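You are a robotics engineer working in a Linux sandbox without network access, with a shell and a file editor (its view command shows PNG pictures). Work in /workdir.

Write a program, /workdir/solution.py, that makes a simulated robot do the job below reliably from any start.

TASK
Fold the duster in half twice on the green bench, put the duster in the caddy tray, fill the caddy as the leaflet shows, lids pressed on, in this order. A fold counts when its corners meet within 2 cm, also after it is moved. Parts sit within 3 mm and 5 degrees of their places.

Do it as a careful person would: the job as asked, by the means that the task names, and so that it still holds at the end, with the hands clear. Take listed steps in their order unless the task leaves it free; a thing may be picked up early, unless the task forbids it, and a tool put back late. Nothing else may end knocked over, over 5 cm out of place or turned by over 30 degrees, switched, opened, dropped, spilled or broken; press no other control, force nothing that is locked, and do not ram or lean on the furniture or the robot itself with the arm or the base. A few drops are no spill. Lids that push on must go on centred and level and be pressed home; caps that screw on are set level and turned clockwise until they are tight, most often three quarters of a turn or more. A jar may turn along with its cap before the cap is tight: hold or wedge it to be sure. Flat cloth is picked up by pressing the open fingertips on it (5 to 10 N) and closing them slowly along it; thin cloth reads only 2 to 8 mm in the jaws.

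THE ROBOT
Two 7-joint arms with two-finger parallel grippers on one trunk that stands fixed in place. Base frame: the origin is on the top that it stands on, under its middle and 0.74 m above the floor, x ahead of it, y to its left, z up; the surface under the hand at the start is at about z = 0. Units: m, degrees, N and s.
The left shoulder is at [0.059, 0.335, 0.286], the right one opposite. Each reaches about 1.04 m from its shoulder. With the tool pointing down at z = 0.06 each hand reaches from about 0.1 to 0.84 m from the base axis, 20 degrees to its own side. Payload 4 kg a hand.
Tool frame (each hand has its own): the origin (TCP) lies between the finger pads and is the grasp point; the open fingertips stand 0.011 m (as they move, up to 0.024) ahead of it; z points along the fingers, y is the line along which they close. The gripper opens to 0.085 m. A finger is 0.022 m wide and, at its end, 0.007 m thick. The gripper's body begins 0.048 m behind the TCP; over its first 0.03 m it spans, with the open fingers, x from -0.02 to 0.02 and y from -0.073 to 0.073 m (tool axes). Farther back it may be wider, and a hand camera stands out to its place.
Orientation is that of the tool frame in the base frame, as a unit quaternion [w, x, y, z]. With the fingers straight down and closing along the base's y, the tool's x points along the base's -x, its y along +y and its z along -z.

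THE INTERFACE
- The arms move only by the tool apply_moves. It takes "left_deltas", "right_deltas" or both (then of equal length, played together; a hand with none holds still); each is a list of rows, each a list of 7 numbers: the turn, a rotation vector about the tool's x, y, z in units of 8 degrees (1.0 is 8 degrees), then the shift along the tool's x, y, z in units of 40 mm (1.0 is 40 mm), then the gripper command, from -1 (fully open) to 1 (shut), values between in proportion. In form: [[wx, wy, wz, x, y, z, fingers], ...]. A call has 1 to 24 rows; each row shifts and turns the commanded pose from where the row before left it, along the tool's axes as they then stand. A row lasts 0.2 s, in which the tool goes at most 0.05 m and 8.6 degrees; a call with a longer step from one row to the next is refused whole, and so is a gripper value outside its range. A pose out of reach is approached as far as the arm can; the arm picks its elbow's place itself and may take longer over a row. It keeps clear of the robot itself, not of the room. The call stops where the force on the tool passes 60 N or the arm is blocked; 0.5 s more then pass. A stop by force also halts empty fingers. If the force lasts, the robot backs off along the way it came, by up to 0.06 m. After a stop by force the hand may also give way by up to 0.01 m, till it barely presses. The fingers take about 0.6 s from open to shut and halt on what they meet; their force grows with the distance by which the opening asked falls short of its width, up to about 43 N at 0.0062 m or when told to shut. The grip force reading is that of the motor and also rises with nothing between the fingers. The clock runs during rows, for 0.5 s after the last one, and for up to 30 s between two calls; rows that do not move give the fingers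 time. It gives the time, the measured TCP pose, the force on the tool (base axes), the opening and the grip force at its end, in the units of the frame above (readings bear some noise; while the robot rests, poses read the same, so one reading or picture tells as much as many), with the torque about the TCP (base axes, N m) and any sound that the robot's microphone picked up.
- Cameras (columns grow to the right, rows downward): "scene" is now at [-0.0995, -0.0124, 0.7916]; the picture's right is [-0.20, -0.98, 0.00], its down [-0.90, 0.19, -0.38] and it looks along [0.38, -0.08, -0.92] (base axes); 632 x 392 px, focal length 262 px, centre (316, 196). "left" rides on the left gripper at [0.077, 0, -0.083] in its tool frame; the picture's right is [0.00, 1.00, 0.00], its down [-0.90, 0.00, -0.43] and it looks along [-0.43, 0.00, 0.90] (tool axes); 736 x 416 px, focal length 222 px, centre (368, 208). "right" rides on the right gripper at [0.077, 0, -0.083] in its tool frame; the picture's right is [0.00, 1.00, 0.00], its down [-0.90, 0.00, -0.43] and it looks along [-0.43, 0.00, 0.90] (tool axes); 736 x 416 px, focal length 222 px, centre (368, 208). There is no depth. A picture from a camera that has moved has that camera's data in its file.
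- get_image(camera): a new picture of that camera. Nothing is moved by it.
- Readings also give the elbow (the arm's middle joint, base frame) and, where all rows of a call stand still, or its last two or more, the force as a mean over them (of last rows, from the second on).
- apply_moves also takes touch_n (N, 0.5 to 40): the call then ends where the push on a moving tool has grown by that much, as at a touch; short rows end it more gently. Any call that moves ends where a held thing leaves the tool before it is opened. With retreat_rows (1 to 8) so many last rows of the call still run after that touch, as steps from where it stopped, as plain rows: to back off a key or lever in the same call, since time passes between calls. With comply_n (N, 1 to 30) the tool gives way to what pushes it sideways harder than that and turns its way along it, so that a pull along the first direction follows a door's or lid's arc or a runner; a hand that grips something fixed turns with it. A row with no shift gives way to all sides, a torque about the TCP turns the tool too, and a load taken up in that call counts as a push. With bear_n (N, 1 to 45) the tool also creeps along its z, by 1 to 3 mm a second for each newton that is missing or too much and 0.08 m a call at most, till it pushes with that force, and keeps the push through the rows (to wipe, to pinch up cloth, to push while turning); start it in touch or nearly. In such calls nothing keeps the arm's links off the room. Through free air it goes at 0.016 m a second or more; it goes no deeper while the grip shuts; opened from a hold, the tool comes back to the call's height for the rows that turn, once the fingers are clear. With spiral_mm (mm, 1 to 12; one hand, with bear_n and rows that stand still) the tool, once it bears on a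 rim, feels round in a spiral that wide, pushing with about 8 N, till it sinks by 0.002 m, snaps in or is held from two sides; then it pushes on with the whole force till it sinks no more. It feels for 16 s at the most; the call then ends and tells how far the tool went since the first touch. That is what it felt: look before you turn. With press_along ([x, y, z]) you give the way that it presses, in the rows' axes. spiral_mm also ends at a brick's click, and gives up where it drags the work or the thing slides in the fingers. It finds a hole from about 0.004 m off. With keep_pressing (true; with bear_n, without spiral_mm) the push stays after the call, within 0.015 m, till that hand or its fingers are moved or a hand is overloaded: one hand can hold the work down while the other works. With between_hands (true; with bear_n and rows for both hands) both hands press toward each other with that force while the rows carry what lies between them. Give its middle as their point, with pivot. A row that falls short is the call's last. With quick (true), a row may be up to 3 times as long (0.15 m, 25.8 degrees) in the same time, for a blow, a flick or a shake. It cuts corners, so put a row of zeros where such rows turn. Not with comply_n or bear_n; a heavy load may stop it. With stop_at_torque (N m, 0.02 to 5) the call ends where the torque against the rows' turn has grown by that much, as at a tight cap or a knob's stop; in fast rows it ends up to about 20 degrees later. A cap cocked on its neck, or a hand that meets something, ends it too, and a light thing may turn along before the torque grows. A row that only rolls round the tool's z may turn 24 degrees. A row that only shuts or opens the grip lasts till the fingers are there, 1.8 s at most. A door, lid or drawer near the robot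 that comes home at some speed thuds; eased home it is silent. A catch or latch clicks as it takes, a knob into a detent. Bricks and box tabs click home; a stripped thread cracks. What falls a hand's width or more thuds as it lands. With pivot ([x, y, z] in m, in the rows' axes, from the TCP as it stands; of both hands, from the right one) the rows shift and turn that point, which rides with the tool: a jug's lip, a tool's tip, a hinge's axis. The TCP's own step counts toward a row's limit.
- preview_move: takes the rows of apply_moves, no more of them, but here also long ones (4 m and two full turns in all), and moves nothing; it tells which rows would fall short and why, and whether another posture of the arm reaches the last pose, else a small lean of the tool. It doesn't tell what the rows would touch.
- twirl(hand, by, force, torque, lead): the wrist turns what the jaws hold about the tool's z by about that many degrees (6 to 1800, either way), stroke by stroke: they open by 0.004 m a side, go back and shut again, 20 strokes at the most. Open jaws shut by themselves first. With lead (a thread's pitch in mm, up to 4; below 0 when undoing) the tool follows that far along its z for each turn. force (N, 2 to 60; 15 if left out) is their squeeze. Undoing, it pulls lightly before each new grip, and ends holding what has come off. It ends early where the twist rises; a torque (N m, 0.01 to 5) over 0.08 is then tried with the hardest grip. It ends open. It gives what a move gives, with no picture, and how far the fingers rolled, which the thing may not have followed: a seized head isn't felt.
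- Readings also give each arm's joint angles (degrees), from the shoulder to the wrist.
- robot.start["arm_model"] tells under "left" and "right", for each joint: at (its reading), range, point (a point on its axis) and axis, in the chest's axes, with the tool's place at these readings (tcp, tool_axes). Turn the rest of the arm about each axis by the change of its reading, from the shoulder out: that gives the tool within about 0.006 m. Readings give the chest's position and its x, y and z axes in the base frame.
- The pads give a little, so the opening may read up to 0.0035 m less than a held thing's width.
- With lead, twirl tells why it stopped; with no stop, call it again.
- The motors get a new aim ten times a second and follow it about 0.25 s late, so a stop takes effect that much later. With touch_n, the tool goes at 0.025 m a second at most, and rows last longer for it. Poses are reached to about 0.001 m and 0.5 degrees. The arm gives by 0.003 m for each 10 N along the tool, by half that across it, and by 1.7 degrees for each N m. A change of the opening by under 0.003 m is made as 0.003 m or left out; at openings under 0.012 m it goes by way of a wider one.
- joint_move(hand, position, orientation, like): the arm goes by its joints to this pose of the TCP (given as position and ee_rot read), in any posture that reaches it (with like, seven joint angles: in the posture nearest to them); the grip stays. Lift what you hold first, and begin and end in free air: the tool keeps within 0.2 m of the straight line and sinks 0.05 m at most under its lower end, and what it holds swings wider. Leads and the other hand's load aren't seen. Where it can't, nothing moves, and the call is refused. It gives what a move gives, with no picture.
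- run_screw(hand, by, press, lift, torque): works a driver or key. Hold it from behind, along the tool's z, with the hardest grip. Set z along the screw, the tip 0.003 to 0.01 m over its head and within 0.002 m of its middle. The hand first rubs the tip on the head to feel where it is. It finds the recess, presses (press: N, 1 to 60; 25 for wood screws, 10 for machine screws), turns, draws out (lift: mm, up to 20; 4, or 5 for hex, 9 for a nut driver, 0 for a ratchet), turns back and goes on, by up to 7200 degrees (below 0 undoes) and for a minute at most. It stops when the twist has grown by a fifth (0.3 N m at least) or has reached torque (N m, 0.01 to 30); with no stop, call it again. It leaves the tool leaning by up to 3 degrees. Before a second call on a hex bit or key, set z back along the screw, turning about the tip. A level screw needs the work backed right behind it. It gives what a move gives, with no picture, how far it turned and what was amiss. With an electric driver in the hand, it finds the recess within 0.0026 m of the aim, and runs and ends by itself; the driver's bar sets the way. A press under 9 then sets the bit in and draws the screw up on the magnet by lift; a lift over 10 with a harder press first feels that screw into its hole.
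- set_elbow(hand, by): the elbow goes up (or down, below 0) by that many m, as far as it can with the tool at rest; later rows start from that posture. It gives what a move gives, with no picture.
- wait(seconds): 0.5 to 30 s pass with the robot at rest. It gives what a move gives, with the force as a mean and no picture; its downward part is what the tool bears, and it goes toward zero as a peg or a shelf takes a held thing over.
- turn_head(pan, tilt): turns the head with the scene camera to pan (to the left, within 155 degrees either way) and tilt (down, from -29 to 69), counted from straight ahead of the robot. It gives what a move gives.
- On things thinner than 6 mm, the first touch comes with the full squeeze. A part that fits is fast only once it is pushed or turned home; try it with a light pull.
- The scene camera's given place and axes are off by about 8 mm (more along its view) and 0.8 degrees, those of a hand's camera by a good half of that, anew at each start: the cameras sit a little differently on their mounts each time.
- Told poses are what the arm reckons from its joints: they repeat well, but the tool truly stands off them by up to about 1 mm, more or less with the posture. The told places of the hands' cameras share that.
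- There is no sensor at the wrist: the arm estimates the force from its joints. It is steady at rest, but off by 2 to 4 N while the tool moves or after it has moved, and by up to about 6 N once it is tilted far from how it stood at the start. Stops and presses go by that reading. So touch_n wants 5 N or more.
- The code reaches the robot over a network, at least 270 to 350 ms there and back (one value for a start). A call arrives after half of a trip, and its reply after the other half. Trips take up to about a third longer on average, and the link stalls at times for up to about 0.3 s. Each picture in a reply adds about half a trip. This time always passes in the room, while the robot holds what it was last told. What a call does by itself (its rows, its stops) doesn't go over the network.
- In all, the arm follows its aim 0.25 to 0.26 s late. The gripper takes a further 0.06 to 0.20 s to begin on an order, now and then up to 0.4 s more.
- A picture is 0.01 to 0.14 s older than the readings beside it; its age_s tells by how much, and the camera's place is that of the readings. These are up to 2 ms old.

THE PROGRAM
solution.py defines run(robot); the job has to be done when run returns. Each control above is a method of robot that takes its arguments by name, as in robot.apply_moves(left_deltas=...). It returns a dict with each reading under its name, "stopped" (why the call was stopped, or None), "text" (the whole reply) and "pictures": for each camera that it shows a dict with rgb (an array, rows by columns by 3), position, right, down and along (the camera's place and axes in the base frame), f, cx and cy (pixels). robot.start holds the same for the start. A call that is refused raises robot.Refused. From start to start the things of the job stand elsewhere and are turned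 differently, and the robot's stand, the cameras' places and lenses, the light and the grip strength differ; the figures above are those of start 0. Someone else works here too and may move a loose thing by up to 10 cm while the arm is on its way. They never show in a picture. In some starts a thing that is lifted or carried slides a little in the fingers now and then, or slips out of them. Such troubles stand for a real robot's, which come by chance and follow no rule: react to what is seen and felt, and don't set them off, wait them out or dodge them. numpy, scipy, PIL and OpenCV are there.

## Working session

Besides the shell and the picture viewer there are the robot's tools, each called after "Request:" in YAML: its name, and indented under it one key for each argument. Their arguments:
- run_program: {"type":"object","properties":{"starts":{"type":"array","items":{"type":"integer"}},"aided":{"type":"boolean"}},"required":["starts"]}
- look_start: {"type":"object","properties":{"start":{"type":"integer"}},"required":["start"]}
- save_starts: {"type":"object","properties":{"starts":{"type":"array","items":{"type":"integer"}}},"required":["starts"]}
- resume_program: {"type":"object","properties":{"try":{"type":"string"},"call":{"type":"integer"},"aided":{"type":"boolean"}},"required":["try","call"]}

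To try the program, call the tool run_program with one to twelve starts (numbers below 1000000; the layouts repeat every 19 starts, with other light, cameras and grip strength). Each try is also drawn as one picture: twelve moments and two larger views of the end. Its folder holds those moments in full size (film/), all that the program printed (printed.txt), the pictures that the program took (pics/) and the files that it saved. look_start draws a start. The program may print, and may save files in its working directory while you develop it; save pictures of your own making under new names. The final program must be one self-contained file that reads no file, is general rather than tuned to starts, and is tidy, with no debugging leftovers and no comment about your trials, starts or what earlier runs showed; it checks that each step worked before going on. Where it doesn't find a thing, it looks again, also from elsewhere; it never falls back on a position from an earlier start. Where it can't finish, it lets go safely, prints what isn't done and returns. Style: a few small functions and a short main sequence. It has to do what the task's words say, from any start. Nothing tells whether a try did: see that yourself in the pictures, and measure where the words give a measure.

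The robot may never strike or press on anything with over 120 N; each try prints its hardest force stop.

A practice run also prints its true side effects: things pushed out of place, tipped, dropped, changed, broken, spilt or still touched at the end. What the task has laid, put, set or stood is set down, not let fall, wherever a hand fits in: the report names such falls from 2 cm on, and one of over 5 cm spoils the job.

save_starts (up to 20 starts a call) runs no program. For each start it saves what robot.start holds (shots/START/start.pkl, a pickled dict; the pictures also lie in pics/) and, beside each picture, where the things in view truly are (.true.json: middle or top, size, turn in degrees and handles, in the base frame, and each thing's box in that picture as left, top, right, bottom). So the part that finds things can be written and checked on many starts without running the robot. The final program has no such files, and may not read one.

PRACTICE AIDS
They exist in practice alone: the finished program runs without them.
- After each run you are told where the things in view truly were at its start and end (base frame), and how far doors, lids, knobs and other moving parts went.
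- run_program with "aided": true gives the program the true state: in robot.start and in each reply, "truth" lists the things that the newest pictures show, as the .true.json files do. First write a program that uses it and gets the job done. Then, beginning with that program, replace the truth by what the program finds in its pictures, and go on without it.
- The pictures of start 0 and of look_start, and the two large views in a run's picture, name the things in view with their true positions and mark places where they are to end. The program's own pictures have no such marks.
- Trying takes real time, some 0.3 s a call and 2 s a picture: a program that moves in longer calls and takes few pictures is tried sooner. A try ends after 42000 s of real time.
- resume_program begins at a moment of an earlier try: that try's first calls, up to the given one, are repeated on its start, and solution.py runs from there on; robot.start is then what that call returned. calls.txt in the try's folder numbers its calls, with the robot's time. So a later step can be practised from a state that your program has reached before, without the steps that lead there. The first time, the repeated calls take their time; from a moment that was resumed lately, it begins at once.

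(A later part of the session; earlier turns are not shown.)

Request:
run_program:
  starts: [20,21,23,26,28,30,31,33,36,37,34,27]
  aided: true

```text
start 20: the program ran to its end; ended at 964 s after 399 calls; force stops 0; side effects: none; picture: runs/015_start20/film.png
truly, at the start (base frame, m): duster middle [0.391, 0.361, 0.022], its own corners [[0.322, 0.299, 0.005], [0.308, 0.387, 0.001], [0.439, 0.337, 0.025], [0.438, 0.268, 0.001]], 20% lying open; green bench top [0.325, -0.135, 0.0], turned 90.0 degrees; caddy tray top [0.365, -0.078, 0.018], turned 90.0 degrees; small oil bottle middle [0.414, -0.489, 0.015], turned 2.0 degrees; small cleaner bottle middle [0.264, -0.383, 0.053], turned -104.0 degrees; small cream bottle middle [0.31, -0.395, 0.053], turned -90.0 degrees; polish tin middle [0.184, 0.043, 0.021], turned -31.0 degrees; polish tin middle [0.175, -0.051, 0.026], turned -46.0 degrees; shine brush middle [0.185, -0.407, 0.028], turned -102.0 degrees; polish knob middle [0.26, -0.432, 0.035], turned 76.0 degrees; polish lid middle [0.192, -0.315, 0.017], turned -172.0 degrees; polish lid middle [0.178, -0.169, 0.017], turned -65.0 degrees; caddy leaflet middle [0.593, -0.259, 0.133], turned -90.0 degrees; care caddy middle [0.365, -0.157, 0.026], turned -90.0 degrees; caddy board middle [0.315, -0.205, 0.006], turned -90.0 degrees
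truly, at the end (base frame, m): duster middle [0.391, 0.361, 0.022], its own corners [[0.322, 0.299, 0.005], [0.308, 0.387, 0.001], [0.439, 0.337, 0.025], [0.438, 0.268, 0.001]], 20% lying open; green bench top [0.325, -0.135, 0.0], turned 90.0 degrees; caddy tray top [0.365, -0.078, 0.018], turned 90.0 degrees; small oil bottle middle [0.437, -0.212, 0.059], turned -27.0 degrees; small cleaner bottle middle [0.437, -0.259, 0.059], turned -147.0 degrees; small cream bottle middle [0.435, -0.308, 0.059], turned -69.0 degrees; shine brush middle [0.3, -0.234, 0.034], turned -90.0 degrees; polish knob middle [0.301, -0.309, 0.041], turned 84.0 degrees; polish lid middle [0.369, -0.221, 0.042], turned -176.0 degrees; polish lid middle [0.368, -0.299, 0.042], turned -74.0 degrees; care caddy middle [0.366, -0.157, 0.026], turned -90.0 degrees; caddy board middle [0.315, -0.205, 0.006], turned -90.0 degrees; caddy leaflet middle [0.593, -0.259, 0.133], turned -90.0 degrees; leather coin purse middle [0.355, 0.546, 0.008], turned -4.0 degrees; balm tin middle [0.225, 0.546, 0.008], turned -85.0 degrees; brown mailer right inner wall middle [0.227, 0.642, 0.002], turned to 0.0 degrees (shut 90.0, open 0.0)
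truly, parts that move: brown mailer right inner wall turns from 90 (shut) to 0 (open) degrees: 0 at the start, 0 to 0 on the way, 0 at the end; brown mailer right wall top turns from 90 (shut) to 0 (open) degrees: 0 at the start, 0 to 0 on the way, 0 at the end
black tin: the black tin is not where it should be
cream bottle: stopped in row 4 (right hand): it sank and bears again, or is held from two sides; the commanded pose is now the measured one
cream bottle: the cream bottle is not where it should be
cream bottle: stopped in row 4 (right hand): it sank and bears again, or is held from two sides; the commanded pose is now the measured one
cream bottle: the cream bottle is not where it should be
cream bottle: the cream bottle is not where it should be
cream bottle: the cream bottle is not where it should be
cream bottle: the cream bottle is not where it should be
GAVE UP cream bottle
knob: stopped in row 4 (right hand): it sank and bears again, or is held from two sides; the commanded pose is now the measured one

start 21: the program ran to its end; ended at 2201 s after 984 calls; force stops 0; side effects: none; picture: runs/015_start21/film.png
truly, at the start (base frame, m): duster middle [0.385, 0.302, 0.017], its own corners [[0.294, 0.245, 0.001], [0.292, 0.323, 0.018], [0.478, 0.327, 0.001], [0.451, 0.223, 0.001]], 25% lying open; green bench top [0.375, -0.185, 0.0], turned 90.0 degrees; caddy tray top [0.415, -0.128, 0.018], turned 90.0 degrees; small oil bottle middle [0.335, -0.545, 0.015], turned -1.0 degrees; small cleaner bottle middle [0.305, -0.423, 0.053], turned 77.0 degrees; small cream bottle middle [0.383, -0.432, 0.053], turned -52.0 degrees; polish tin middle [0.213, -0.021, 0.026], turned -176.0 degrees; polish tin middle [0.192, -0.11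, 0.021], turned 115.0 degrees; shine brush middle [0.234, -0.507, 0.023], turned 149.0 degrees; polish knob middle [0.413, -0.547, 0.014], turned -157.0 degrees; polish lid middle [0.26, -0.311, 0.017], turned -22.0 degrees; polish lid middle [0.225, -0.192, 0.017], turned -94.0 degrees; caddy leaflet middle [0.648, -0.245, 0.133], turned -89.0 degrees; care caddy middle [0.415, -0.207, 0.026], turned -90.0 degrees
truly, at the end (base frame, m): duster middle [0.385, 0.302, 0.017], its own corners [[0.294, 0.245, 0.001], [0.292, 0.323, 0.018], [0.478, 0.327, 0.001], [0.451, 0.223, 0.001]], 25% lying open; green bench top [0.375, -0.185, 0.0], turned 90.0 degrees; caddy tray top [0.415, -0.128, 0.018], turned 90.0 degrees; small oil bottle middle [0.485, -0.261, 0.059], turned -150.0 degrees; small cleaner bottle middle [0.486, -0.31, 0.059], turned 95.0 degrees; small cream bottle middle [0.485, -0.357, 0.059], turned -43.0 degrees; polish tin middle [0.476, -0.422, 0.038], turned -178.0 degrees; polish tin middle [0.432, -0.426, 0.026], turned 75.0 degrees; shine brush middle [0.35, -0.284, 0.034], turned 90.0 degrees; polish knob middle [0.349, -0.36, 0.041], turned 60.0 degrees; polish lid middle [0.419, -0.271, 0.033], turned -63.0 degrees; polish lid middle [0.438, -0.345, 0.033], turned -73.0 degrees; care caddy middle [0.415, -0.207, 0.026], turned -90.0 degrees; caddy board middle [0.365, -0.255, 0.006], turned -90.0 degrees; caddy leaflet middle [0.648, -0.245, 0.133], turned -89.0 degrees; leather coin purse middle [0.405, 0.496, 0.008], turned -4.0 degrees
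truly, parts that move: brown mailer right inner wall turns from 90 (shut) to 0 (open) degrees: 0 at the start, 0 to 0 on the way, 0 at the end
black tin: the black tin does not sit in its place
black tin: the caddy is not where it was
black tin: the caddy is not where it was
black tin: the caddy is not where it was
black tin: the caddy is not where it was
black tin: the caddy is not where it was
black tin: the caddy is not where it was
GAVE UP black tin
brown tin: the caddy is not where it was
brown tin: the brown tin is not where it should be
GAVE UP brown tin
black lid: the black lid does not sit in its place
black lid: the black lid does not sit in its place
black lid: the black lid does not sit in its place
black lid: the black lid does not sit in its place
black lid: the black lid does not sit in its place
black lid: the black lid does not sit in its place
black lid: the black lid does not sit in its place
black lid: the black lid is not where it should be
GAVE UP black lid
brown lid: the brown lid is not where it should be
brown lid: the caddy is not where it was
brown lid: the brown lid does not sit in its place
brown lid: the brown lid does not sit in its place
brown lid: the brown lid does not sit in its place
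brown lid: the brown lid does not sit in its place
brown lid: the brown lid does not sit in its place
brown lid: the brown lid does not sit in its place
GAVE UP brown lid
knob: the knob is not where it should be
knob: stopped in row 4 (right hand): it sank and bears again, or is held from two sides; the commanded pose is now the measured one

start 23: the program ran to its end; ended at 744 s after 356 calls; force stops 0; side effects: none; picture: runs/015_start23/film.png
truly, at the start (base frame, m): duster middle [0.388, 0.344, 0.018], its own corners [[0.303, 0.277, 0.014], [0.295, 0.354, 0.008], [0.446, 0.356, 0.001], [0.433, 0.251, 0.001]], 21% lying open; green bench top [0.375, -0.135, 0.0], turned 90.0 degrees; caddy tray top [0.415, -0.078, 0.018], turned 90.0 degrees; small oil bottle middle [0.364, -0.49, 0.015], turned 2.0 degrees; small cleaner bottle middle [0.482, -0.374, 0.053], turned 83.0 degrees; small cream bottle middle [0.434, -0.481, 0.015], turned -1.0 degrees; polish tin middle [0.222, 0.009, 0.026], turned -70.0 degrees; polish tin middle [0.329, -0.39, 0.026], turned -174.0 degrees; shine brush middle [0.206, -0.412, 0.028], turned 162.0 degrees; polish knob middle [0.495, -0.502, 0.014], turned 0.0 degrees; polish lid middle [0.21, -0.311, 0.017], turned 163.0 degrees; polish lid middle [0.25, -0.181, 0.017], turned 90.0 degrees; care caddy middle [0.415, -0.157, 0.026], turned -90.0 degrees; caddy board middle [0.365, -0.205, 0.006], turned -90.0 degrees; caddy leaflet middle [0.661, -0.147, 0.133], turned -88.0 degrees
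truly, at the end (base frame, m): duster middle [0.388, 0.344, 0.018], its own corners [[0.303, 0.277, 0.014], [0.295, 0.354, 0.008], [0.446, 0.356, 0.001], [0.433, 0.251, 0.001]], 21% lying open; green bench top [0.375, -0.135, 0.0], turned 90.0 degrees; caddy tray top [0.415, -0.078, 0.018], turned 90.0 degrees; small oil bottle middle [0.485, -0.211, 0.059], turned -75.0 degrees; small cleaner bottle middle [0.486, -0.26, 0.059], turned 77.0 degrees; small cream bottle middle [0.486, -0.307, 0.059], turned 57.0 degrees; polish tin middle [0.419, -0.22, 0.032], turned -55.0 degrees; polish tin middle [0.418, -0.299, 0.032], turned -170.0 degrees; shine brush middle [0.35, -0.234, 0.034], turned 90.0 degrees; polish knob middle [0.35, -0.308, 0.041], turned 57.0 degrees; polish lid middle [0.419, -0.22, 0.042], turned 166.0 degrees; polish lid middle [0.418, -0.299, 0.042], turned 86.0 degrees; care caddy middle [0.415, -0.157, 0.026], turned -90.0 degrees; caddy board middle [0.365, -0.205, 0.006], turned -90.0 degrees; caddy leaflet middle [0.661, -0.147, 0.133], turned -88.0 degrees; leather coin purse middle [0.405, 0.546, 0.008], turned -4.0 degrees
truly, parts that move: brown mailer right inner wall turns from 90 (shut) to 0 (open) degrees: 0 at the start, 0 to 0 on the way, 0 at the end; brown mailer right wall top turns from 90 (shut) to 0 (open) degrees: 0 at the start, 0 to 0 on the way, 0 at the end
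black tin: the black tin is not where it should be
cream bottle: the cream bottle is not where it should be
brush: stopped in row 4 (right hand): it sank and bears again, or is held from two sides; the commanded pose is now the measured one

start 26: the program ran to its end; ended at 991 s after 451 calls; force stops 0; side effects: none; picture: runs/015_start26/film.png
truly, at the start (base frame, m): duster middle [0.412, 0.358, 0.016], its own corners [[0.336, 0.303, 0.001], [0.322, 0.392, 0.011], [0.486, 0.348, 0.001], [0.445, 0.264, 0.001]], 25% lying open; green bench top [0.375, -0.085, 0.0], turned 90.0 degrees; caddy tray top [0.415, -0.028, 0.018], turned 90.0 degrees; small oil bottle middle [0.386, -0.407, 0.041], turned -50.0 degrees; small cleaner bottle middle [0.522, -0.345, 0.053], turned -94.0 degrees; small cream bottle middle [0.327, -0.431, 0.015], turned 0.0 degrees; polish tin middle [0.231, 0.093, 0.021], turned -31.0 degrees; polish tin middle [0.213, -0.015, 0.026], turned -40.0 degrees; shine brush middle [0.209, -0.311, 0.028], turned 47.0 degrees; polish knob middle [0.218, -0.386, 0.035], turned -31.0 degrees; polish lid middle [0.25, -0.217, 0.017], turned 90.0 degrees; polish lid middle [0.25, -0.131, 0.017], turned 90.0 degrees; care caddy middle [0.415, -0.107, 0.026], turned -90.0 degrees; caddy board middle [0.365, -0.155, 0.006], turned -90.0 degrees; caddy leaflet middle [0.648, -0.083, 0.133], turned -92.0 degrees
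truly, at the end (base frame, m): duster middle [0.412, 0.358, 0.016], its own corners [[0.336, 0.303, 0.001], [0.322, 0.392, 0.011], [0.486, 0.348, 0.001], [0.445, 0.264, 0.001]], 25% lying open; green bench top [0.375, -0.085, 0.0], turned 90.0 degrees; caddy tray top [0.415, -0.034, 0.018], turned 89.0 degrees; small oil bottle middle [0.482, -0.169, 0.059], turned -48.0 degrees; small cleaner bottle middle [0.48, -0.218, 0.059], turned -79.0 degrees; small cream bottle middle [0.479, -0.266, 0.059], turned -9.0 degrees; polish tin middle [0.415, -0.177, 0.032], turned -34.0 degrees; polish tin middle [0.413, -0.254, 0.032], turned -35.0 degrees; shine brush middle [0.345, -0.19, 0.034], turned 89.0 degrees; polish knob middle [0.344, -0.264, 0.041], turned -47.0 degrees; polish lid middle [0.415, -0.177, 0.042], turned 98.0 degrees; polish lid middle [0.413, -0.254, 0.042], turned 96.0 degrees; care caddy middle [0.413, -0.113, 0.026], turned -91.0 degrees; caddy board middle [0.365, -0.155, 0.006], turned -90.0 degrees; caddy leaflet middle [0.648, -0.083, 0.133], turned -92.0 degrees; leather coin purse middle [0.405, 0.596, 0.008], turned -4.0 degrees
cleaner bottle: stopped in row 4 (right hand): it sank and bears again, or is held from two sides; the commanded pose is now the measured one
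cleaner bottle: the cleaner bottle is not where it should be
cleaner bottle: the cleaner bottle is not where it should be
cleaner bottle: the cleaner bottle is not where it should be
cleaner bottle: the cleaner bottle is not where it should be
cleaner bottle: the cleaner bottle is not where it should be
cleaner bottle: the cleaner bottle is not where it should be
cleaner bottle: the cleaner bottle is not where it should be
GAVE UP cleaner bottle
cream bottle: stopped in row 4 (right hand): it sank and bears again, or is held from two sides; the commanded pose is now the measured one
cream bottle: the cream bottle is not where it should be
cream bottle: the cream bottle is not where it should be
cream bottle: the cream bottle is not where it should be
cream bottle: the cream bottle is not where it should be
cream bottle: the cream bottle is not where it should be
GAVE UP cream bottle
knob: stopped in row 12 (right hand): the arm was blocked (upper arm on something outside); the commanded pose is now the measured one

start 28: the program ran to its end; ended at 1097 s after 484 calls; force stops 0; side effects: none; picture: runs/015_start28/film.png
truly, at the start (base frame, m): duster middle [0.386, 0.369, 0.02], its own corners [[0.314, 0.285, 0.023], [0.292, 0.362, 0.003], [0.452, 0.376, 0.001], [0.446, 0.29, 0.001]], 22% lying open; green bench top [0.325, -0.135, 0.0], turned 90.0 degrees; caddy tray top [0.365, -0.078, 0.018], turned 90.0 degrees; small oil bottle middle [0.375, -0.395, 0.053], turned -90.0 degrees; small cleaner bottle middle [0.304, -0.398, 0.053], turned 67.0 degrees; small cream bottle middle [0.253, -0.502, 0.015], turned 0.0 degrees; polish tin middle [0.163, 0.011, 0.026], turned -155.0 degrees; polish tin middle [0.192, -0.105,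 0.026], turned 150.0 degrees; polish knob middle [0.451, -0.387, 0.035], turned 124.0 degrees; polish lid middle [0.2, -0.267, 0.017], turned 90.0 degrees; polish lid middle [0.2, -0.181, 0.017], turned 90.0 degrees; caddy leaflet middle [0.613, -0.191, 0.133], turned -88.0 degrees; care caddy middle [0.365, -0.157, 0.026], turned -90.0 degrees; caddy board middle [0.315, -0.205, 0.006], turned -90.0 degrees
truly, at the end (base frame, m): duster middle [0.386, 0.369, 0.02], its own corners [[0.314, 0.285, 0.023], [0.292, 0.362, 0.003], [0.452, 0.376, 0.001], [0.446, 0.29, 0.001]], 22% lying open; green bench top [0.325, -0.135, 0.0], turned 90.0 degrees; caddy tray top [0.362, -0.076, 0.018], turned 90.0 degrees; small oil bottle middle [0.431, -0.21, 0.059], turned -75.0 degrees; small cleaner bottle middle [0.432, -0.258, 0.059], turned 71.0 degrees; small cream bottle middle [0.431, -0.307, 0.059], turned -24.0 degrees; polish tin middle [0.365, -0.298, 0.032], turned 138.0 degrees; shine brush middle [0.296, -0.234, 0.034], turned -90.0 degrees; polish knob middle [0.295, -0.308, 0.041], turned 126.0 degrees; polish lid middle [0.365, -0.219, 0.042], turned 82.0 degrees; polish lid middle [0.365, -0.298, 0.042], turned 97.0 degrees; care caddy middle [0.362, -0.155, 0.026], turned -90.0 degrees; caddy board middle [0.315, -0.205, 0.006], turned -90.0 degrees; caddy leaflet middle [0.613, -0.191, 0.133], turned -88.0 degrees; leather coin purse middle [0.355, 0.546, 0.008], turned -4.0 degrees; balm tin middle [0.225, 0.546, 0.008], turned -85.0 degrees
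truly, parts that move: brown mailer right inner wall turns from 90 (shut) to 0 (open) degrees: 0 at the start, 0 to 0 on the way, 0 at the end
black lid: no way to take the black lid
oil bottle: stopped in row 4 (right hand): it sank and bears again, or is held from two sides; the commanded pose is now the measured one
oil bottle: the oil bottle is not where it should be
oil bottle: the oil bottle is not where it should be
oil bottle: the oil bottle is not where it should be
oil bottle: the oil bottle is not where it should be
oil bottle: the oil bottle is not where it should be
GAVE UP oil bottle
cream bottle: stopped in row 4 (right hand): it sank and bears again, or is held from two sides; the commanded pose is now the measured one
cream bottle: the cream bottle is not where it should be
cream bottle: no way to take the cream bottle
brush: stopped in row 20 (right hand): the held thing left the tool; the commanded pose is now the measured one
brush: stopped in row 10 (right hand): the held thing left the tool; the commanded pose is now the measured one

start 30: the program ran to its end; ended at 647 s after 288 calls; force stops 0; side effects: none; picture: runs/015_start30/film.png
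truly, at the start (base frame, m): duster middle [0.379, 0.326, 0.018], its own corners [[0.305, 0.291, 0.001], [0.297, 0.374, 0.004], [0.428, 0.318, 0.001], [0.387, 0.228, 0.001]], 25% lying open; green bench top [0.325, -0.135, 0.0], turned 90.0 degrees; caddy tray top [0.365, -0.078, 0.018], turned 90.0 degrees; small oil bottle middle [0.445, -0.492, 0.015], turned -1.0 degrees; small cleaner bottle middle [0.375, -0.374, 0.053], turned 85.0 degrees; small cream bottle middle [0.338, -0.421, 0.053], turned -10.0 degrees; polish tin middle [0.2, -0.01, 0.026], turned -90.0 degrees; polish tin middle [0.2, -0.095, 0.026], turned -90.0 degrees; shine brush middle [0.157, -0.412, 0.028], turned 84.0 degrees; polish knob middle [0.271, -0.419, 0.035], turned 89.0 degrees; polish lid middle [0.188, -0.288, 0.017], turned -101.0 degrees; polish lid middle [0.171, -0.174, 0.017], turned 169.0 degrees; caddy leaflet middle [0.609, -0.124, 0.133], turned -85.0 degrees; care caddy middle [0.365, -0.157, 0.026], turned -90.0 degrees; caddy board middle [0.315, -0.205, 0.006], turned -90.0 degrees
truly, at the end (base frame, m): duster middle [0.379, 0.326, 0.018], its own corners [[0.305, 0.291, 0.001], [0.297, 0.374, 0.004], [0.428, 0.318, 0.001], [0.387, 0.228, 0.001]], 25% lying open; green bench top [0.325, -0.135, 0.0], turned 90.0 degrees; caddy tray top [0.366, -0.078, 0.018], turned 90.0 degrees; small oil bottle middle [0.436, -0.211, 0.059], turned 9.0 degrees; small cleaner bottle middle [0.436, -0.26, 0.059], turned 98.0 degrees; small cream bottle middle [0.436, -0.307, 0.059], turned -71.0 degrees; shine brush middle [0.3, -0.235, 0.034], turned 90.0 degrees; polish knob middle [0.301, -0.309, 0.041], turned 82.0 degrees; polish lid middle [0.369, -0.221, 0.042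], turned -84.0 degrees; polish lid middle [0.37, -0.298, 0.042], turned 159.0 degrees; care caddy middle [0.366, -0.157, 0.026], turned -90.0 degrees; caddy board middle [0.315, -0.205, 0.006], turned -90.0 degrees; leather coin purse middle [0.355, 0.546, 0.008], turned -4.0 degrees; caddy leaflet middle [0.609, -0.124, 0.133], turned -85.0 degrees; brown mailer right inner wall middle [0.227, 0.642, 0.002], turned to 0.0 degrees (shut 90.0, open 0.0); brown mailer right wall top middle [0.227, 0.681, 0.002], turned to 0.0 degrees (shut 90.0, open 0.0)
truly, parts that move: brown mailer right inner wall turns from 90 (shut) to 0 (open) degrees: 0 at the start, 0 to 0 on the way, 0 at the end; brown mailer right wall top turns from 90 (shut) to 0 (open) degrees: 0 at the start, 0 to 0 on the way, 0 at the end
cleaner bottle: stopped in row 4 (right hand): it sank and bears again, or is held from two sides; the commanded pose is now the measured one
cleaner bottle: the cleaner bottle is not where it should be
brush: stopped in row 4 (right hand): it sank and bears again, or is held from two sides; the commanded pose is now the measured one

start 31: the program ran to its end; ended at 1019 s after 406 calls; force stops 0; side effects: none; picture: runs/015_start31/film.png
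truly, at the start (base frame, m): duster middle [0.398, 0.289, 0.018], its own corners [[0.33, 0.22, 0.01], [0.308, 0.315, 0.005], [0.453, 0.268, 0.025], [0.455, 0.212, 0.001]], 21% lying open; green bench top [0.375, -0.185, 0.0], turned 90.0 degrees; caddy tray top [0.415, -0.128, 0.018], turned 90.0 degrees; small oil bottle middle [0.221, -0.546, 0.015], turned 180.0 degrees; small cleaner bottle middle [0.499, -0.549, 0.015], turned -180.0 degrees; small cream bottle middle [0.346, -0.538, 0.015], turned 178.0 degrees; polish tin middle [0.25, -0.06, 0.026], turned -90.0 degrees; polish tin middle [0.25, -0.145, 0.026], turned -90.0 degrees; shine brush middle [0.237, -0.427, 0.028], turned -90.0 degrees; polish knob middle [0.409, -0.53, 0.014], turned 6.0 degrees; polish lid middle [0.218, -0.314, 0.017], turned 170.0 degrees; polish lid middle [0.219, -0.219, 0.017], turned 100.0 degrees; caddy leaflet middle [0.649, -0.196, 0.133], turned -88.0 degrees; caddy board middle [0.365, -0.255, 0.006], turned -90.0 degrees; care caddy middle [0.415, -0.207, 0.026], turned -90.0 degrees
truly, at the end (base frame, m): duster middle [0.398, 0.289, 0.018], its own corners [[0.33, 0.22, 0.01], [0.308, 0.315, 0.005], [0.453, 0.268, 0.025], [0.455, 0.212, 0.001]], 21% lying open; green bench top [0.375, -0.185, 0.0], turned 90.0 degrees; caddy tray top [0.416, -0.129, 0.018], turned 90.0 degrees; small oil bottle middle [0.485, -0.262, 0.059], turned 124.0 degrees; small cleaner bottle middle [0.485, -0.312, 0.059], turned 117.0 degrees; small cream bottle middle [0.484, -0.359, 0.059], turned 69.0 degrees; polish tin middle [0.418, -0.271, 0.032], turned -56.0 degrees; polish tin middle [0.419, -0.35, 0.032], turned -90.0 degrees; shine brush middle [0.349, -0.287, 0.034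], turned -90.0 degrees; polish knob middle [0.349, -0.359, 0.041], turned -27.0 degrees; polish lid middle [0.418, -0.271, 0.044], turned 174.0 degrees; polish lid middle [0.419, -0.35, 0.042], turned 111.0 degrees; care caddy middle [0.416, -0.208, 0.026], turned -90.0 degrees; caddy board middle [0.365, -0.255, 0.006], turned -90.0 degrees; caddy leaflet middle [0.649, -0.196, 0.133], turned -88.0 degrees; leather coin purse middle [0.405, 0.496, 0.008], turned -4.0 degrees
truly, parts that move: brown mailer right inner wall turns from 90 (shut) to 0 (open) degrees: 0 at the start, 0 to 0 on the way, 0 at the end
brown tin: stopped in row 9 (right hand): the held thing left the tool; the commanded pose is now the measured one
brown lid: stopped in row 4 (right hand): it sank and bears again, or is held from two sides; the commanded pose is now the measured one
brown lid: no way to take the brown lid
GAVE UP brown lid
oil bottle: stopped in row 4 (right hand): it sank and bears again, or is held from two sides; the commanded pose is now the measured one

start 33: the program ran to its end; ended at 889 s after 353 calls; force stops 0; side effects: none; picture: runs/015_start33/film.png
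truly, at the start (base frame, m): duster middle [0.422, 0.319, 0.019], its own corners [[0.34, 0.262, 0.001], [0.331, 0.354, 0.009], [0.495, 0.312, 0.001], [0.468, 0.227, 0.001]], 25% lying open; green bench top [0.375, -0.185, 0.0], turned 90.0 degrees; caddy tray top [0.415, -0.128, 0.018], turned 90.0 degrees; small oil bottle middle [0.413, -0.546, 0.015], turned 0.0 degrees; small cleaner bottle middle [0.236, -0.42, 0.053], turned -17.0 degrees; small cream bottle middle [0.351, -0.425, 0.053], turned -45.0 degrees; polish tin middle [0.24, -0.041, 0.026], turned 76.0 degrees; polish tin middle [0.248, -0.127, 0.026], turned 31.0 degrees; shine brush middle [0.191, -0.473, 0.024], turned -3.0 degrees; polish knob middle [0.283, -0.546, 0.014], turned 8.0 degrees; polish lid middle [0.217, -0.323, 0.017], turned 165.0 degrees; polish lid middle [0.261, -0.221, 0.017], turned 140.0 degrees; care caddy middle [0.415, -0.207, 0.026], turned -90.0 degrees; caddy board middle [0.365, -0.255, 0.006], turned -90.0 degrees; caddy leaflet middle [0.671, -0.16, 0.133], turned -92.0 degrees
truly, at the end (base frame, m): duster middle [0.422, 0.319, 0.019], its own corners [[0.34, 0.262, 0.001], [0.331, 0.354, 0.009], [0.495, 0.312, 0.001], [0.468, 0.227, 0.001]], 25% lying open; green bench top [0.375, -0.185, 0.0], turned 90.0 degrees; caddy tray top [0.415, -0.127, 0.018], turned 90.0 degrees; small oil bottle middle [0.484, -0.262, 0.059], turned 51.0 degrees; small cleaner bottle middle [0.484, -0.309, 0.059], turned -46.0 degrees; small cream bottle middle [0.483, -0.357, 0.059], turned -34.0 degrees; polish tin middle [0.418, -0.27, 0.032], turned 108.0 degrees; polish tin middle [0.417, -0.348, 0.032], turned 42.0 degrees; shine brush middle [0.348, -0.284, 0.034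], turned -90.0 degrees; polish knob middle [0.348, -0.358, 0.041], turned -17.0 degrees; polish lid middle [0.418, -0.27, 0.042], turned 167.0 degrees; polish lid middle [0.417, -0.348, 0.042], turned 127.0 degrees; care caddy middle [0.414, -0.206, 0.026], turned -90.0 degrees; caddy board middle [0.365, -0.255, 0.006], turned -90.0 degrees; leather coin purse middle [0.405, 0.496, 0.008], turned -4.0 degrees; caddy leaflet middle [0.671, -0.16, 0.133], turned -92.0 degrees
truly, parts that move: brown mailer right inner wall turns from 90 (shut) to 0 (open) degrees: 0 at the start, 0 to 0 on the way, 0 at the end
cream bottle: stopped in row 4 (right hand): it sank and bears again, or is held from two sides; the commanded pose is now the measured one
cream bottle: the cream bottle is not where it should be
cream bottle: the cream bottle is not where it should be
cream bottle: no way to take the cream bottle
cream bottle: the cream bottle is not where it should be
cream bottle: the cream bottle is not where it should be
cream bottle: the cream bottle is not where it should be
cream bottle: no way to take the cream bottle
GAVE UP cream bottle

start 36: the program ran to its end; ended at 753 s after 346 calls; force stops 0; side effects: none; picture: runs/015_start36/film.png
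truly, at the start (base frame, m): duster middle [0.287, 0.331, 0.019], its own corners [[0.209, 0.269, 0.007], [0.201, 0.356, 0.014], [0.368, 0.34, 0.001], [0.315, 0.235, 0.001]], 22% lying open; green bench top [0.325, -0.135, 0.0], turned 90.0 degrees; caddy tray top [0.365, -0.078, 0.018], turned 90.0 degrees; small oil bottle middle [0.415, -0.406, 0.053], turned -74.0 degrees; small cleaner bottle middle [0.536, -0.395, 0.015], turned -93.0 degrees; small cream bottle middle [0.281, -0.487, 0.015], turned -6.0 degrees; polish tin middle [0.149, 0.041, 0.022], turned -87.0 degrees; polish tin middle [0.157, -0.11, 0.026], turned 176.0 degrees; shine brush middle [0.206, -0.333, 0.028], turned 171.0 degrees; polish knob middle [0.235, -0.421, 0.035], turned -57.0 degrees; polish lid middle [0.2, -0.267, 0.017], turned 90.0 degrees; polish lid middle [0.2, -0.181, 0.017], turned 90.0 degrees; caddy leaflet middle [0.612, -0.114, 0.133], turned -85.0 degrees; care caddy middle [0.365, -0.157, 0.026], turned -90.0 degrees; caddy board middle [0.315, -0.205, 0.006], turned -90.0 degrees
truly, at the end (base frame, m): duster middle [0.287, 0.331, 0.019], its own corners [[0.209, 0.269, 0.007], [0.201, 0.356, 0.014], [0.368, 0.34, 0.001], [0.315, 0.235, 0.001]], 22% lying open; green bench top [0.325, -0.135, 0.0], turned 90.0 degrees; caddy tray top [0.366, -0.078, 0.018], turned 90.0 degrees; small oil bottle middle [0.436, -0.212, 0.059], turned -88.0 degrees; small cleaner bottle middle [0.435, -0.259, 0.059], turned 153.0 degrees; small cream bottle middle [0.436, -0.307, 0.059], turned -75.0 degrees; polish tin middle [0.37, -0.298, 0.032], turned 167.0 degrees; shine brush middle [0.299, -0.235, 0.034], turned -90.0 degrees; polish knob middle [0.3, -0.309, 0.041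], turned -43.0 degrees; polish lid middle [0.369, -0.22, 0.042], turned 98.0 degrees; polish lid middle [0.37, -0.298, 0.042], turned 94.0 degrees; care caddy middle [0.366, -0.157, 0.026], turned -90.0 degrees; caddy board middle [0.315, -0.205, 0.006], turned -90.0 degrees; caddy leaflet middle [0.612, -0.114, 0.133], turned -85.0 degrees; leather coin purse middle [0.355, 0.546, 0.008], turned -4.0 degrees; balm tin middle [0.225, 0.546, 0.008], turned -85.0 degrees
black tin: stopped in row 4 (right hand): it sank and bears again, or is held from two sides; the commanded pose is now the measured one
black lid: the black lid is not where it should be
brush: stopped in row 4 (right hand): it sank and bears again, or is held from two sides; the commanded pose is now the measured one
brush: stopped in row 17 (right hand): the held thing left the tool; the commanded pose is now the measured one

start 37: the program ran to its end; ended at 396 s after 200 calls; force stops 0; side effects: none; picture: runs/015_start37/film.png
truly, at the start (base frame, m): duster middle [0.341, 0.354, 0.02], its own corners [[0.29, 0.325, 0.001], [0.259, 0.388, 0.008], [0.353, 0.327, 0.05], [0.395, 0.26, 0.001]], 20% lying open; green bench top [0.375, -0.135, 0.0], turned 90.0 degrees; caddy tray top [0.415, -0.078, 0.018], turned 90.0 degrees; small oil bottle middle [0.391, -0.481, 0.015], turned 0.0 degrees; small cleaner bottle middle [0.509, -0.429, 0.053], turned -2.0 degrees; small cream bottle middle [0.413, -0.37, 0.053], turned 23.0 degrees; polish tin middle [0.219, -0.016, 0.026], turned 172.0 degrees; polish tin middle [0.211, -0.095, 0.026], turned 57.0 degrees; shine brush middle [0.2, -0.347, 0.027], turned -177.0 degrees; polish knob middle [0.297, -0.395,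 0.035], turned -90.0 degrees; polish lid middle [0.25, -0.267, 0.017], turned 90.0 degrees; polish lid middle [0.207, -0.188, 0.017], turned 166.0 degrees; care caddy middle [0.415, -0.157, 0.026], turned -90.0 degrees; caddy board middle [0.365, -0.205, 0.006], turned -90.0 degrees; caddy leaflet middle [0.671, -0.203, 0.133], turned -87.0 degrees
truly, at the end (base frame, m): duster middle [0.341, 0.354, 0.02], its own corners [[0.29, 0.325, 0.001], [0.259, 0.388, 0.008], [0.353, 0.327, 0.05], [0.395, 0.26, 0.001]], 20% lying open; green bench top [0.375, -0.135, 0.0], turned 90.0 degrees; caddy tray top [0.415, -0.078, 0.018], turned 90.0 degrees; small oil bottle middle [0.485, -0.212, 0.059], turned -57.0 degrees; small cleaner bottle middle [0.485, -0.259, 0.059], turned 33.0 degrees; small cream bottle middle [0.485, -0.307, 0.059], turned 30.0 degrees; polish tin middle [0.419, -0.22, 0.032], turned -179.0 degrees; polish tin middle [0.419, -0.299, 0.032], turned 60.0 degrees; shine brush middle [0.349, -0.235, 0.034], turned -90.0 degrees; polish knob middle [0.35, -0.308, 0.041], turned -87.0 degrees; polish lid middle [0.419, -0.22, 0.042], turned 103.0 degrees; polish lid middle [0.419, -0.299, 0.042], turned 160.0 degrees; care caddy middle [0.415, -0.157, 0.026], turned -90.0 degrees; caddy board middle [0.365, -0.205, 0.006], turned -90.0 degrees; caddy leaflet middle [0.671, -0.203, 0.133], turned -87.0 degrees; leather coin purse middle [0.405, 0.546, 0.008], turned -4.0 degrees

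start 34: the program crashed; ended at 583 s after 278 calls; force stops 0; side effects: pressed on wallx- with the arm or base; picture: runs/015_start34/film.png
truly, at the start (base frame, m): duster middle [0.378, 0.254, 0.018], its own corners [[0.296, 0.187, 0.016], [0.28, 0.258, 0.017], [0.452, 0.273, 0.001], [0.41, 0.158, 0.001]], 23% lying open; green bench top [0.375, -0.185, 0.0], turned 90.0 degrees; caddy tray top [0.415, -0.128, 0.018], turned 90.0 degrees; small oil bottle middle [0.379, -0.531, 0.015], turned 0.0 degrees; small cleaner bottle middle [0.29, -0.478, 0.053], turned 20.0 degrees; small cream bottle middle [0.436, -0.457, 0.053], turned -20.0 degrees; polish tin middle [0.234, -0.023, 0.026], turned 66.0 degrees; polish tin middle [0.25, -0.145, 0.026], turned -90.0 degrees; shine brush middle [0.19, -0.52, 0.014], turned 147.0 degrees; polish knob middle [0.138, -0.385, 0.014], turned -101.0 degrees; polish lid middle [0.192, -0.311, 0.013], turned -6.0 degrees; polish lid middle [0.25, -0.218, 0.017], turned -4.0 degrees; caddy leaflet middle [0.654, -0.172, 0.133], turned -89.0 degrees; care caddy middle [0.415, -0.207, 0.026], turned -90.0 degrees
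truly, at the end (base frame, m): duster middle [0.378, 0.254, 0.018], its own corners [[0.296, 0.187, 0.016], [0.28, 0.258, 0.017], [0.452, 0.273, 0.001], [0.41, 0.158, 0.001]], 23% lying open; green bench top [0.375, -0.185, 0.0], turned 90.0 degrees; caddy tray top [0.415, -0.128, 0.018], turned 90.0 degrees; small oil bottle middle [0.485, -0.261, 0.059], turned -177.0 degrees; small cleaner bottle middle [0.486, -0.311, 0.059], turned 18.0 degrees; small cream bottle middle [0.485, -0.358, 0.059], turned -20.0 degrees; polish tin middle [0.418, -0.271, 0.032], turned 83.0 degrees; polish tin middle [0.419, -0.349, 0.032], turned -88.0 degrees; shine brush middle [0.35, -0.285, 0.034], turned 90.0 degrees; polish knob middle [0.336, -0.422, 0.026], turned -16.0 degrees; polish lid middle [0.418, -0.271, 0.042], turned -6.0 degrees; polish lid middle [0.419, -0.349, 0.042], turned 4.0 degrees; caddy board middle [0.365, -0.255, 0.006], turned -90.0 degrees; care caddy middle [0.415, -0.207, 0.026], turned -90.0 degrees; leather coin purse middle [0.405, 0.496, 0.008], turned -4.0 degrees; balm tin middle [0.275, 0.496, 0.008], turned -85.0 degrees
truly, parts that move: brown mailer right inner wall turns from 90 (shut) to 0 (open) degrees: 0 at the start, 0 to 0 on the way, 0 at the end; brown mailer right wall top turns from 90 (shut) to 0 (open) degrees: 0 at the start, 0 to 0 on the way, 0 at the end
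cleaner bottle: stopped in row 4 (right hand): it sank and bears again, or is held from two sides; the commanded pose is now the measured one
knob: stopped in row 4 (right hand): the arm was blocked (upper arm on something outside); the commanded pose is now the measured one
Traceback (most recent call last):
  File "solution.py", line 1221, in fill_caddy
    if part.frame is not None and move_part(rig, part):
                                  ~~~~~~~~~^^^^^^^^^^^
  File "solution.py", line 1189, in move_part
    rig.glide({HAND: carry_path(rig, move, rig.tool(HAND))}, 0.12)
    ~~~~~~~~~^^^^^^^^^^^^^^^^^^^^^^^^^^^^^^^^^^^^^^^^^^^^^^^^^^^^^
  File "solution.py", line 410, in glide
    return self.play(rows, **options)
           ~~~~~~~~~^^^^^^^^^^^^^^^^^
  File "solution.py", line 399, in play
    raise Trouble(stop)
<run_path>.Trouble: stopped in row 4 (right hand): the arm was blocked (upper arm on something outside); the commanded pose is now the measured one

During handling of the above exception, another exception occurred:

Traceback (most recent call last):
  File "solution.py", line 1276, in run
    fill_caddy(rig)
    ~~~~~~~~~~^^^^^
  File "solution.py", line 1227, in fill_caddy
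    let_go(rig, HAND)
    ~~~~~~^^^^^^^^^^^
  File "solution.py", line 1212, in let_go
    rig.glide({hand: [raised(tool, min(tool[2, 3] + 0.07, 0.16))]}, 0.08)
    ~~~~~~~~~^^^^^^^^^^^^^^^^^^^^^^^^^^^^^^^^^^^^^^^^^^^^^^^^^^^^^^^^^^^^
  File "solution.py", line 410, in glide
    return self.play(rows, **options)
           ~~~~~~~~~^^^^^^^^^^^^^^^^^
  File "solution.py", line 399, in play
    raise Trouble(stop)
<run_path>.Trouble: stopped in row 3 (right hand): the arm was blocked (upper arm on something outside); the commanded pose is now the measured one

start 27: the program ran to its end; ended at 771 s after 363 calls; force stops 0; side effects: none; picture: runs/015_start27/film.png
truly, at the start (base frame, m): duster middle [0.329, 0.331, 0.017], its own corners [[0.239, 0.271, 0.006], [0.24, 0.351, 0.009], [0.41, 0.35, 0.001], [0.349, 0.234, 0.001]], 25% lying open; green bench top [0.375, -0.185, 0.0], turned 90.0 degrees; caddy tray top [0.415, -0.128, 0.018], turned 90.0 degrees; small oil bottle middle [0.452, -0.418, 0.053], turned -179.0 degrees; small cleaner bottle middle [0.504, -0.44, 0.053], turned -78.0 degrees; small cream bottle middle [0.315, -0.532, 0.015], turned -176.0 degrees; polish tin middle [0.256, -0.041, 0.026], turned -117.0 degrees; polish tin middle [0.25, -0.145, 0.026], turned -90.0 degrees; shine brush middle [0.165, -0.433, 0.014], turned 77.0 degrees; polish knob middle [0.373, -0.43, 0.035], turned 89.0 degrees; polish lid middle [0.221, -0.317, 0.017], turned -162.0 degrees; polish lid middle [0.214, -0.237, 0.017], turned 175.0 degrees; caddy leaflet middle [0.675, -0.188, 0.133], turned -90.0 degrees; care caddy middle [0.415, -0.207, 0.026], turned -90.0 degrees; caddy board middle [0.365, -0.255, 0.006], turned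 -90.0 degrees
truly, at the end (base frame, m): duster middle [0.329, 0.331, 0.017], its own corners [[0.239, 0.271, 0.006], [0.24, 0.351, 0.009], [0.41, 0.35, 0.001], [0.349, 0.234, 0.001]], 25% lying open; green bench top [0.375, -0.185, 0.0], turned 90.0 degrees; caddy tray top [0.415, -0.128, 0.018], turned 90.0 degrees; small oil bottle middle [0.485, -0.261, 0.059], turned 178.0 degrees; small cleaner bottle middle [0.485, -0.31, 0.059], turned -106.0 degrees; small cream bottle middle [0.485, -0.358, 0.059], turned 177.0 degrees; shine brush middle [0.349, -0.284, 0.034], turned 90.0 degrees; polish knob middle [0.349, -0.359, 0.041], turned 94.0 degrees; polish lid middle [0.419, -0.271, 0.042], turned -158.0 degrees; polish lid middle [0.418, -0.349, 0.042], turned 178.0 degrees; care caddy middle [0.415, -0.207, 0.026], turned -90.0 degrees; caddy board middle [0.365, -0.255, 0.006], turned -90.0 degrees; leather coin purse middle [0.405, 0.496, 0.008], turned -4.0 degrees; caddy leaflet middle [0.675, -0.188, 0.133], turned -90.0 degrees; balm tin middle [0.275, 0.496, 0.008], turned -85.0 degrees; brown mailer right inner wall middle [0.277, 0.592, 0.002], turned to 0.0 degrees (shut 90.0, open 0.0)
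truly, parts that move: brown mailer right inner wall turns from 90 (shut) to 0 (open) degrees: 0 at the start, 0 to 0 on the way, 0 at the end; brown mailer right outer wall turns from 90 (shut) to 0 (open) degrees: -0 at the start, -0 to -0 on the way, -0 at the end
cleaner bottle: stopped in row 4 (right hand): it sank and bears again, or is held from two sides; the commanded pose is now the measured one
cleaner bottle: the cleaner bottle is not where it should be
cleaner bottle: the cleaner bottle is not where it should be
cleaner bottle: the cleaner bottle is not where it should be
cleaner bottle: the cleaner bottle is not where it should be
cleaner bottle: the cleaner bottle is not where it should be
cleaner bottle: the cleaner bottle is not where it should be
cleaner bottle: the cleaner bottle is not where it should be
GAVE UP cleaner bottle
```

```bash
cd /workdir && cat > dev/lg.sh <<'EOF'
#!/bin/bash
# lg.sh run start : compact log
sed -E 's/^\[ *[0-9]+\] //; s/np.float64//g; s/; the commanded pose is now the measured one//; s/, /,/g' runs/$1_start$2/log.txt | cut -c1-${3:-120}
EOF
chmod +x dev/lg.sh; for s in 20 23 26 28 30 31 33 34 36 27; do echo "== $s"; dev/lg.sh 015 $s | grep -B4 "it sank" | grep -E "inhand|held|caddy|touched" | head -8 | paste - - - - | cut -c1-230 | tr -s ' '; done; echo; dev/lg.sh 015 21 | head -32
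```

```text
== 20
 inhand 179 [1.0,-0.1,-2.2] -0.6 [[64.0,78.0]]	 held 179 q 0 d [-0.1,-0.9,2.2] ang 0.6 true-est [0.1,1.1,-1.6] tilt 0	 caddy [0.2,1.3,-1.6] [[40.0,87.0]]	 touched True [-0.5,-0.2,12.7] [0.6,1.1,0.9]
 call 184 stopped in row 4 (right hand): it sank and bears again,or is held from two sides	TROUBLE stopped in row 4 (right hand): it sank and bears again,or is held from two sides	 inhand 225 [0.1,0.2,3.3] -2.0 [[63.0,82.0]]	 h
== 23
 inhand 256 [0.0,-0.1,0.3] -1.1 [[32.0,53.0]]	 held 256 q 0 d [-0.1,0.1,-0.2] ang 1.1 true-est [0.2,0.4,0.5] tilt 1	 caddy [0.0,1.7,-0.2] [[46.0,78.0]]	 touched True [-0.7,0.5,9.4] [1.4,-0.1,1.3]
 call 261 stopped in row 4 (right hand): it sank and bears again,or is held from two sides	TROUBLE stopped in row 4 (right hand): it sank and bears again,or is held from two sides		
== 26
 inhand 126 [1.0,0.2,-1.2] 0.4 [[32.0,67.0]]	 held 126 q 0 d [0.5,0.5,1.4] ang 0.4 true-est [-0.0,-1.8,-0.8] tilt 0	 caddy [0.9,2.3,0.9] [[74.0,85.0]]	 touched True [0.6,0.1,11.6] [-0.8,0.1,1.1]
 call 131 stopped in row 4 (right hand): it sank and bears again,or is held from two sides	TROUBLE stopped in row 4 (right hand): it sank and bears again,or is held from two sides	 inhand 280 [1.0,0.5,-2.0] -0.7 [[63.0,73.0]]	 
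== 28
 inhand 110 [-0.7,0.5,-0.2] 0.0 [[41.0,75.0]]	 held 110 q 0 d [-0.3,-0.8,0.2] ang 0.2 true-est [1.2,0.4,0.8] tilt 1	 caddy [-0.1,0.1,-0.1] [[59.0,90.0]]	 touched True [0.5,0.1,9.6] [-2.1,-0.6,-1.0]
 call 115 stopped in row 4 (right hand): it sank and bears again,or is held from two sides	TROUBLE stopped in row 4 (right hand): it sank and bears again,or is held from two sides	 inhand 296 [1.0,0.0,-1.3] -0.5 [[59.0,75.0]]	 
== 30
 inhand 128 [-0.5,-0.2,-0.1] -0.5 [[61.0,88.0]]	 held 128 q 0 d [-0.3,-0.5,0.1] ang 0.5 true-est [0.5,0.1,0.6] tilt 1	 caddy [0.2,1.1,0.4] [[70.0,85.0]]	 touched True [0.4,-0.5,9.7] [0.1,0.1,0.5]
 call 133 stopped in row 4 (right hand): it sank and bears again,or is held from two sides	TROUBLE stopped in row 4 (right hand): it sank and bears again,or is held from two sides	 inhand 216 [0.6,-0.0,-2.1] -0.0 [[49.0,70.0]]	 
== 31
 inhand 100 [-0.2,-0.6,-0.4] -0.2 [[78.0,101.0]]	 held 100 q 0 d [-0.2,0.6,0.4] ang 0.2 true-est [1.6,-0.2,0.1] tilt 0	 caddy [0.3,-0.9,0.3] [[36.0,84.0]]	 touched True [-0.6,-0.3,7.9] [0.2,-0.4,1.2]
 call 105 stopped in row 4 (right hand): it sank and bears again,or is held from two sides	TROUBLE stopped in row 4 (right hand): it sank and bears again,or is held from two sides	 inhand 231 [1.1,-0.7,2.5] 3.2 [[68.0,101.0]]	 
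== 33
 inhand 141 [0.6,0.1,-2.3] -0.8 [[59.0,78.0]]	 held 141 q 0 d [0.1,-0.6,2.3] ang 0.8 true-est [-0.2,0.7,-1.8] tilt 0	 caddy [-0.2,2.3,0.4] [[40.0,50.0]]	 touched True [0.1,-0.6,12.4] [0.4,-0.1,1.7]
 call 146 stopped in row 4 (right hand): it sank and bears again,or is held from two sides	TROUBLE stopped in row 4 (right hand): it sank and bears again,or is held from two sides		
== 34
 inhand 145 [1.3,-0.5,0.9] 2.8 [[51.0,84.0]]	 held 145 q 0 d [-1.1,1.0,-0.6] ang 2.8 true-est [0.4,-0.5,-0.0] tilt 0	 caddy [0.0,-0.4,1.4] [[46.0,86.0]]	 touched True [0.3,0.3,9.3] [1.0,0.9,2.4]
 call 150 stopped in row 4 (right hand): it sank and bears again,or is held from two sides	TROUBLE stopped in row 4 (right hand): it sank and bears again,or is held from two sides		
== 36
 inhand 27 [-1.0,-0.3,0.5] 0.1 [[44.0,59.0]]	 held 27 q 0 d [-1.1,-0.3,-0.2] ang 0.1 true-est [2.9,1.2,0.7] tilt 0	 caddy [-1.9,-1.9,-1.2] [[50.0,74.0]]	 touched True [0.1,-0.4,7.8] [-0.9,-0.7,-0.3]
 call 32 stopped in row 4 (right hand): it sank and bears again,or is held from two sides	TROUBLE stopped in row 4 (right hand): it sank and bears again,or is held from two sides	 inhand 267 [0.5,-0.2,-1.5] 0.4 [[51.0,89.0]]	 h
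== 27
 inhand 116 [-1.5,-0.1,0.9] 0.2 [[61.0,91.0]]	 held 116 q 0 d [0.6,-1.3,-0.9] ang 0.2 true-est [-0.1,0.8,1.1] tilt 0	 caddy [-0.2,0.2,-2.9] [[45.0,80.0]]	 touched True [-0.2,0.5,9.2] [0.3,1.4,-0.7]
 call 121 stopped in row 4 (right hand): it sank and bears again,or is held from two sides	TROUBLE stopped in row 4 (right hand): it sank and bears again,or is held from two sides		

caddy [0.4319,-0.2063,0.0] 0.2035 ((-0.2649999999999997),(0.1850000000000003))
  caddy [-0.2,0.0,3.1] [[67.0,148.0],[45.0,126.0],[18.0,46.0],[59.0,108.0],[70.0,103.0]]
  survey 17 ['black tin']
  caddy [-0.9,0.9,11.8] [[51.0,148.0],[43.0,137.0],[11.0,47.0],[51.0,132.0],[41.0,99.0]]
  survey 31 []
black tin call 31 t 102.4 home False tilt 22 pitch [0,22] swings 1
  look 35 q 0.34 d [-0.4,0.2,-0.2] ang 0.6 true-est [0.9,-0.1,-0.3] tilt 21
  gripped -0.0004 25.8
  inhand 40 [-1.3,-0.3,2.5] -0.4 [[36.0,57.0]]
  held 40 q 0 d [-2.2,0.3,-1.8] ang 0.4 true-est [2.3,-0.4,0.5] tilt 0
  touched True [-0.1,0.2,-1.4] [-0.1,0.3,-0.6]
  look 47 q 0.35 d [1.4,-0.1,0.1] ang 0.5 true-est [1.0,-0.0,0.4] tilt 0
black tin call 47 t 139.3 home True tilt 0 pitch [0,0] swings 0
  look 50 q 0.45 d [0.2,0.1,-0.0] ang 0.0 true-est [0.8,-0.2,0.5] tilt 0
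  gripped -0.0004 25.8
  inhand 55 [0.3,0.0,0.8] -1.5 [[37.0,58.0]]
  held 55 q 0 d [0.3,-0.0,-0.8] ang 1.5 true-est [0.0,0.3,1.0] tilt 0
  caddy [0.4,-0.9,-8.6] [[24.0,81.0]]
  touched True [0.5,0.4,9.0] [-0.5,-1.3,-2.0]
  SPIRAL [2.1,0.2,8.2] [-1.5,-0.3,8.1] r_force: 25.3
right_joint angles: [-18.3,33.3,-21.7,119.4,25.1,29.9,-20.9]
right_elbow: [0.2748,-0.4068,0.6391]
right joints allow a turn about the tool's z of: [240.0,-240.0]
the right tool went since the first touch: [0.0014,0.0003,-0.0006]
chest position: [-0.0001,0.0,0.2858]
chest axes: [[1.0,0.0,0.0001],[0.0,1.0,-0.0001],[-0.0001,0.0001,1.0]]
head pan,tilt: [-23.1,68.8]
  look 63 q 0.35 d [-0.9,-0.4,5.1] ang 4.8 true-est [3.2,0.6,5.4] tilt 0
TROUBLE the black tin does not sit in its place
  caddy [-0.2,0.8,8.0] [[54.0,147.0],[45.0,136.0],[11.0,46.0],[51.0,116.0],[44.0,99.0]]
  survey 77 []
black tin call 77 t 213.2 home True tilt 0 pitch [0,0] swings 0
```

```bash
cd /workdir && python3 - <<'EOF'
import sys; sys.path.insert(0,'dev')
from rec import *
ns=load_src()
for s in (26,34):
    C=calls(f'runs/015_start{s}'); A=ns['Arm'](C[0][2]['arm_model']['right'],C[0][2]['chest position'])
    for i,(n,kw,d) in enumerate(C):
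        if d.get('stopped') and 'blocked' in d['stopped']:
            print(s,i,d['right_elbow'],d['right_joint angles'],d['right_position'])
import glob
for run in sorted(glob.glob('runs/01[45]*')):
    C=calls(run); E=np.array([d['right_elbow'] for n,k,d in C if 'right_elbow' in d]); print(run[-2:],E[E[:,0].argmin()].round(2),end=' ')
EOF
```

```text
26 421 [0.125, -0.6151, 0.589] [-75.2, 44.8, -75.0, 131.2, 35.7, 60.1, 116.8] [0.2335, -0.3879, 0.1133]
34 275 [0.065, -0.7281, 0.422] [-88.0, 71.9, -67.9, 111.6, -142.7, -58.7, 93.9] [0.335, -0.4532, 0.0414]
34 278 [0.0638, -0.7281, 0.4231] [-88.1, 71.8, -67.5, 111.4, -145.2, -58.4, 95.7] [0.3366, -0.4467, 0.0465]
t0 [ 0.09 -0.6   0.61] t6 [ 0.1  -0.43  0.69] 20 [ 0.04 -0.59  0.62] 21 [-0.01 -0.64  0.56] 23 [-0.04 -0.61  0.59] 26 [ 0.08 -0.33  0.71] 27 [-0.05 -0.66  0.53] 28 [ 0.02 -0.63  0.58] 30 [ 0.03 -0.6   0.61] 31 [ 0.04 -0.21  0.69] 33 [ 0.07 -0.24  0.7 ] 34 [-0.19 -0.58  0.51] 36 [ 0.03 -0.61  0.59] 37 [ 0.08 -0.6   0.61] 
```

```bash
cd /workdir && cat > dev/t_cal.py <<'EOF'
import sys,time; sys.path.insert(0,'/workdir/dev')
from rec import *
ns=load_src(); globals().update({k:v for k,v in ns.items() if k[:2]!='__'}); ns['log']=lambda *a:None
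def first(run):
    r=Rec(ns,run); rig=r.rig; rig.room=find_room([r.pic(0)])
    I=[i for i,x in enumerate(r.shots) if x['cam']=='right']; P=[];T=[]
    for i in (I[:1]+I[2:6] if '013' in run else I[:5]): P.append(r.pic(i)); T.append(rig.tool('right'))
    c=np.array([t for t in r.calls[0][2]['truth'] if t['name']=='care caddy'][0]['centre'])
    return r,I,P,T,level(c)
if __name__=='__main__':
    r,I,P,T,c=first('runs/015_start23'); calibrate(r.rig,'right',P,T,.02)
    out=[]
    for p in (P[0],r.pic(I[8])):
        im=bgr(p,3); draw(ns,im,p,CADDY,r.rig.room.caddy,scale=3)
        u,v=(p.project(apply(r.rig.room.caddy,(0,-.03,.03)))*3).astype(int); u=np.clip(u,520,736*3-520); v=np.clip(v,300,416*3-300); out.append(im[v-300:v+300,u-520:u+520])
    cv2.imwrite('v/a.png',np.vstack(out))
EOF
python3 dev/t_cal.py
```

```text
(no output)
```

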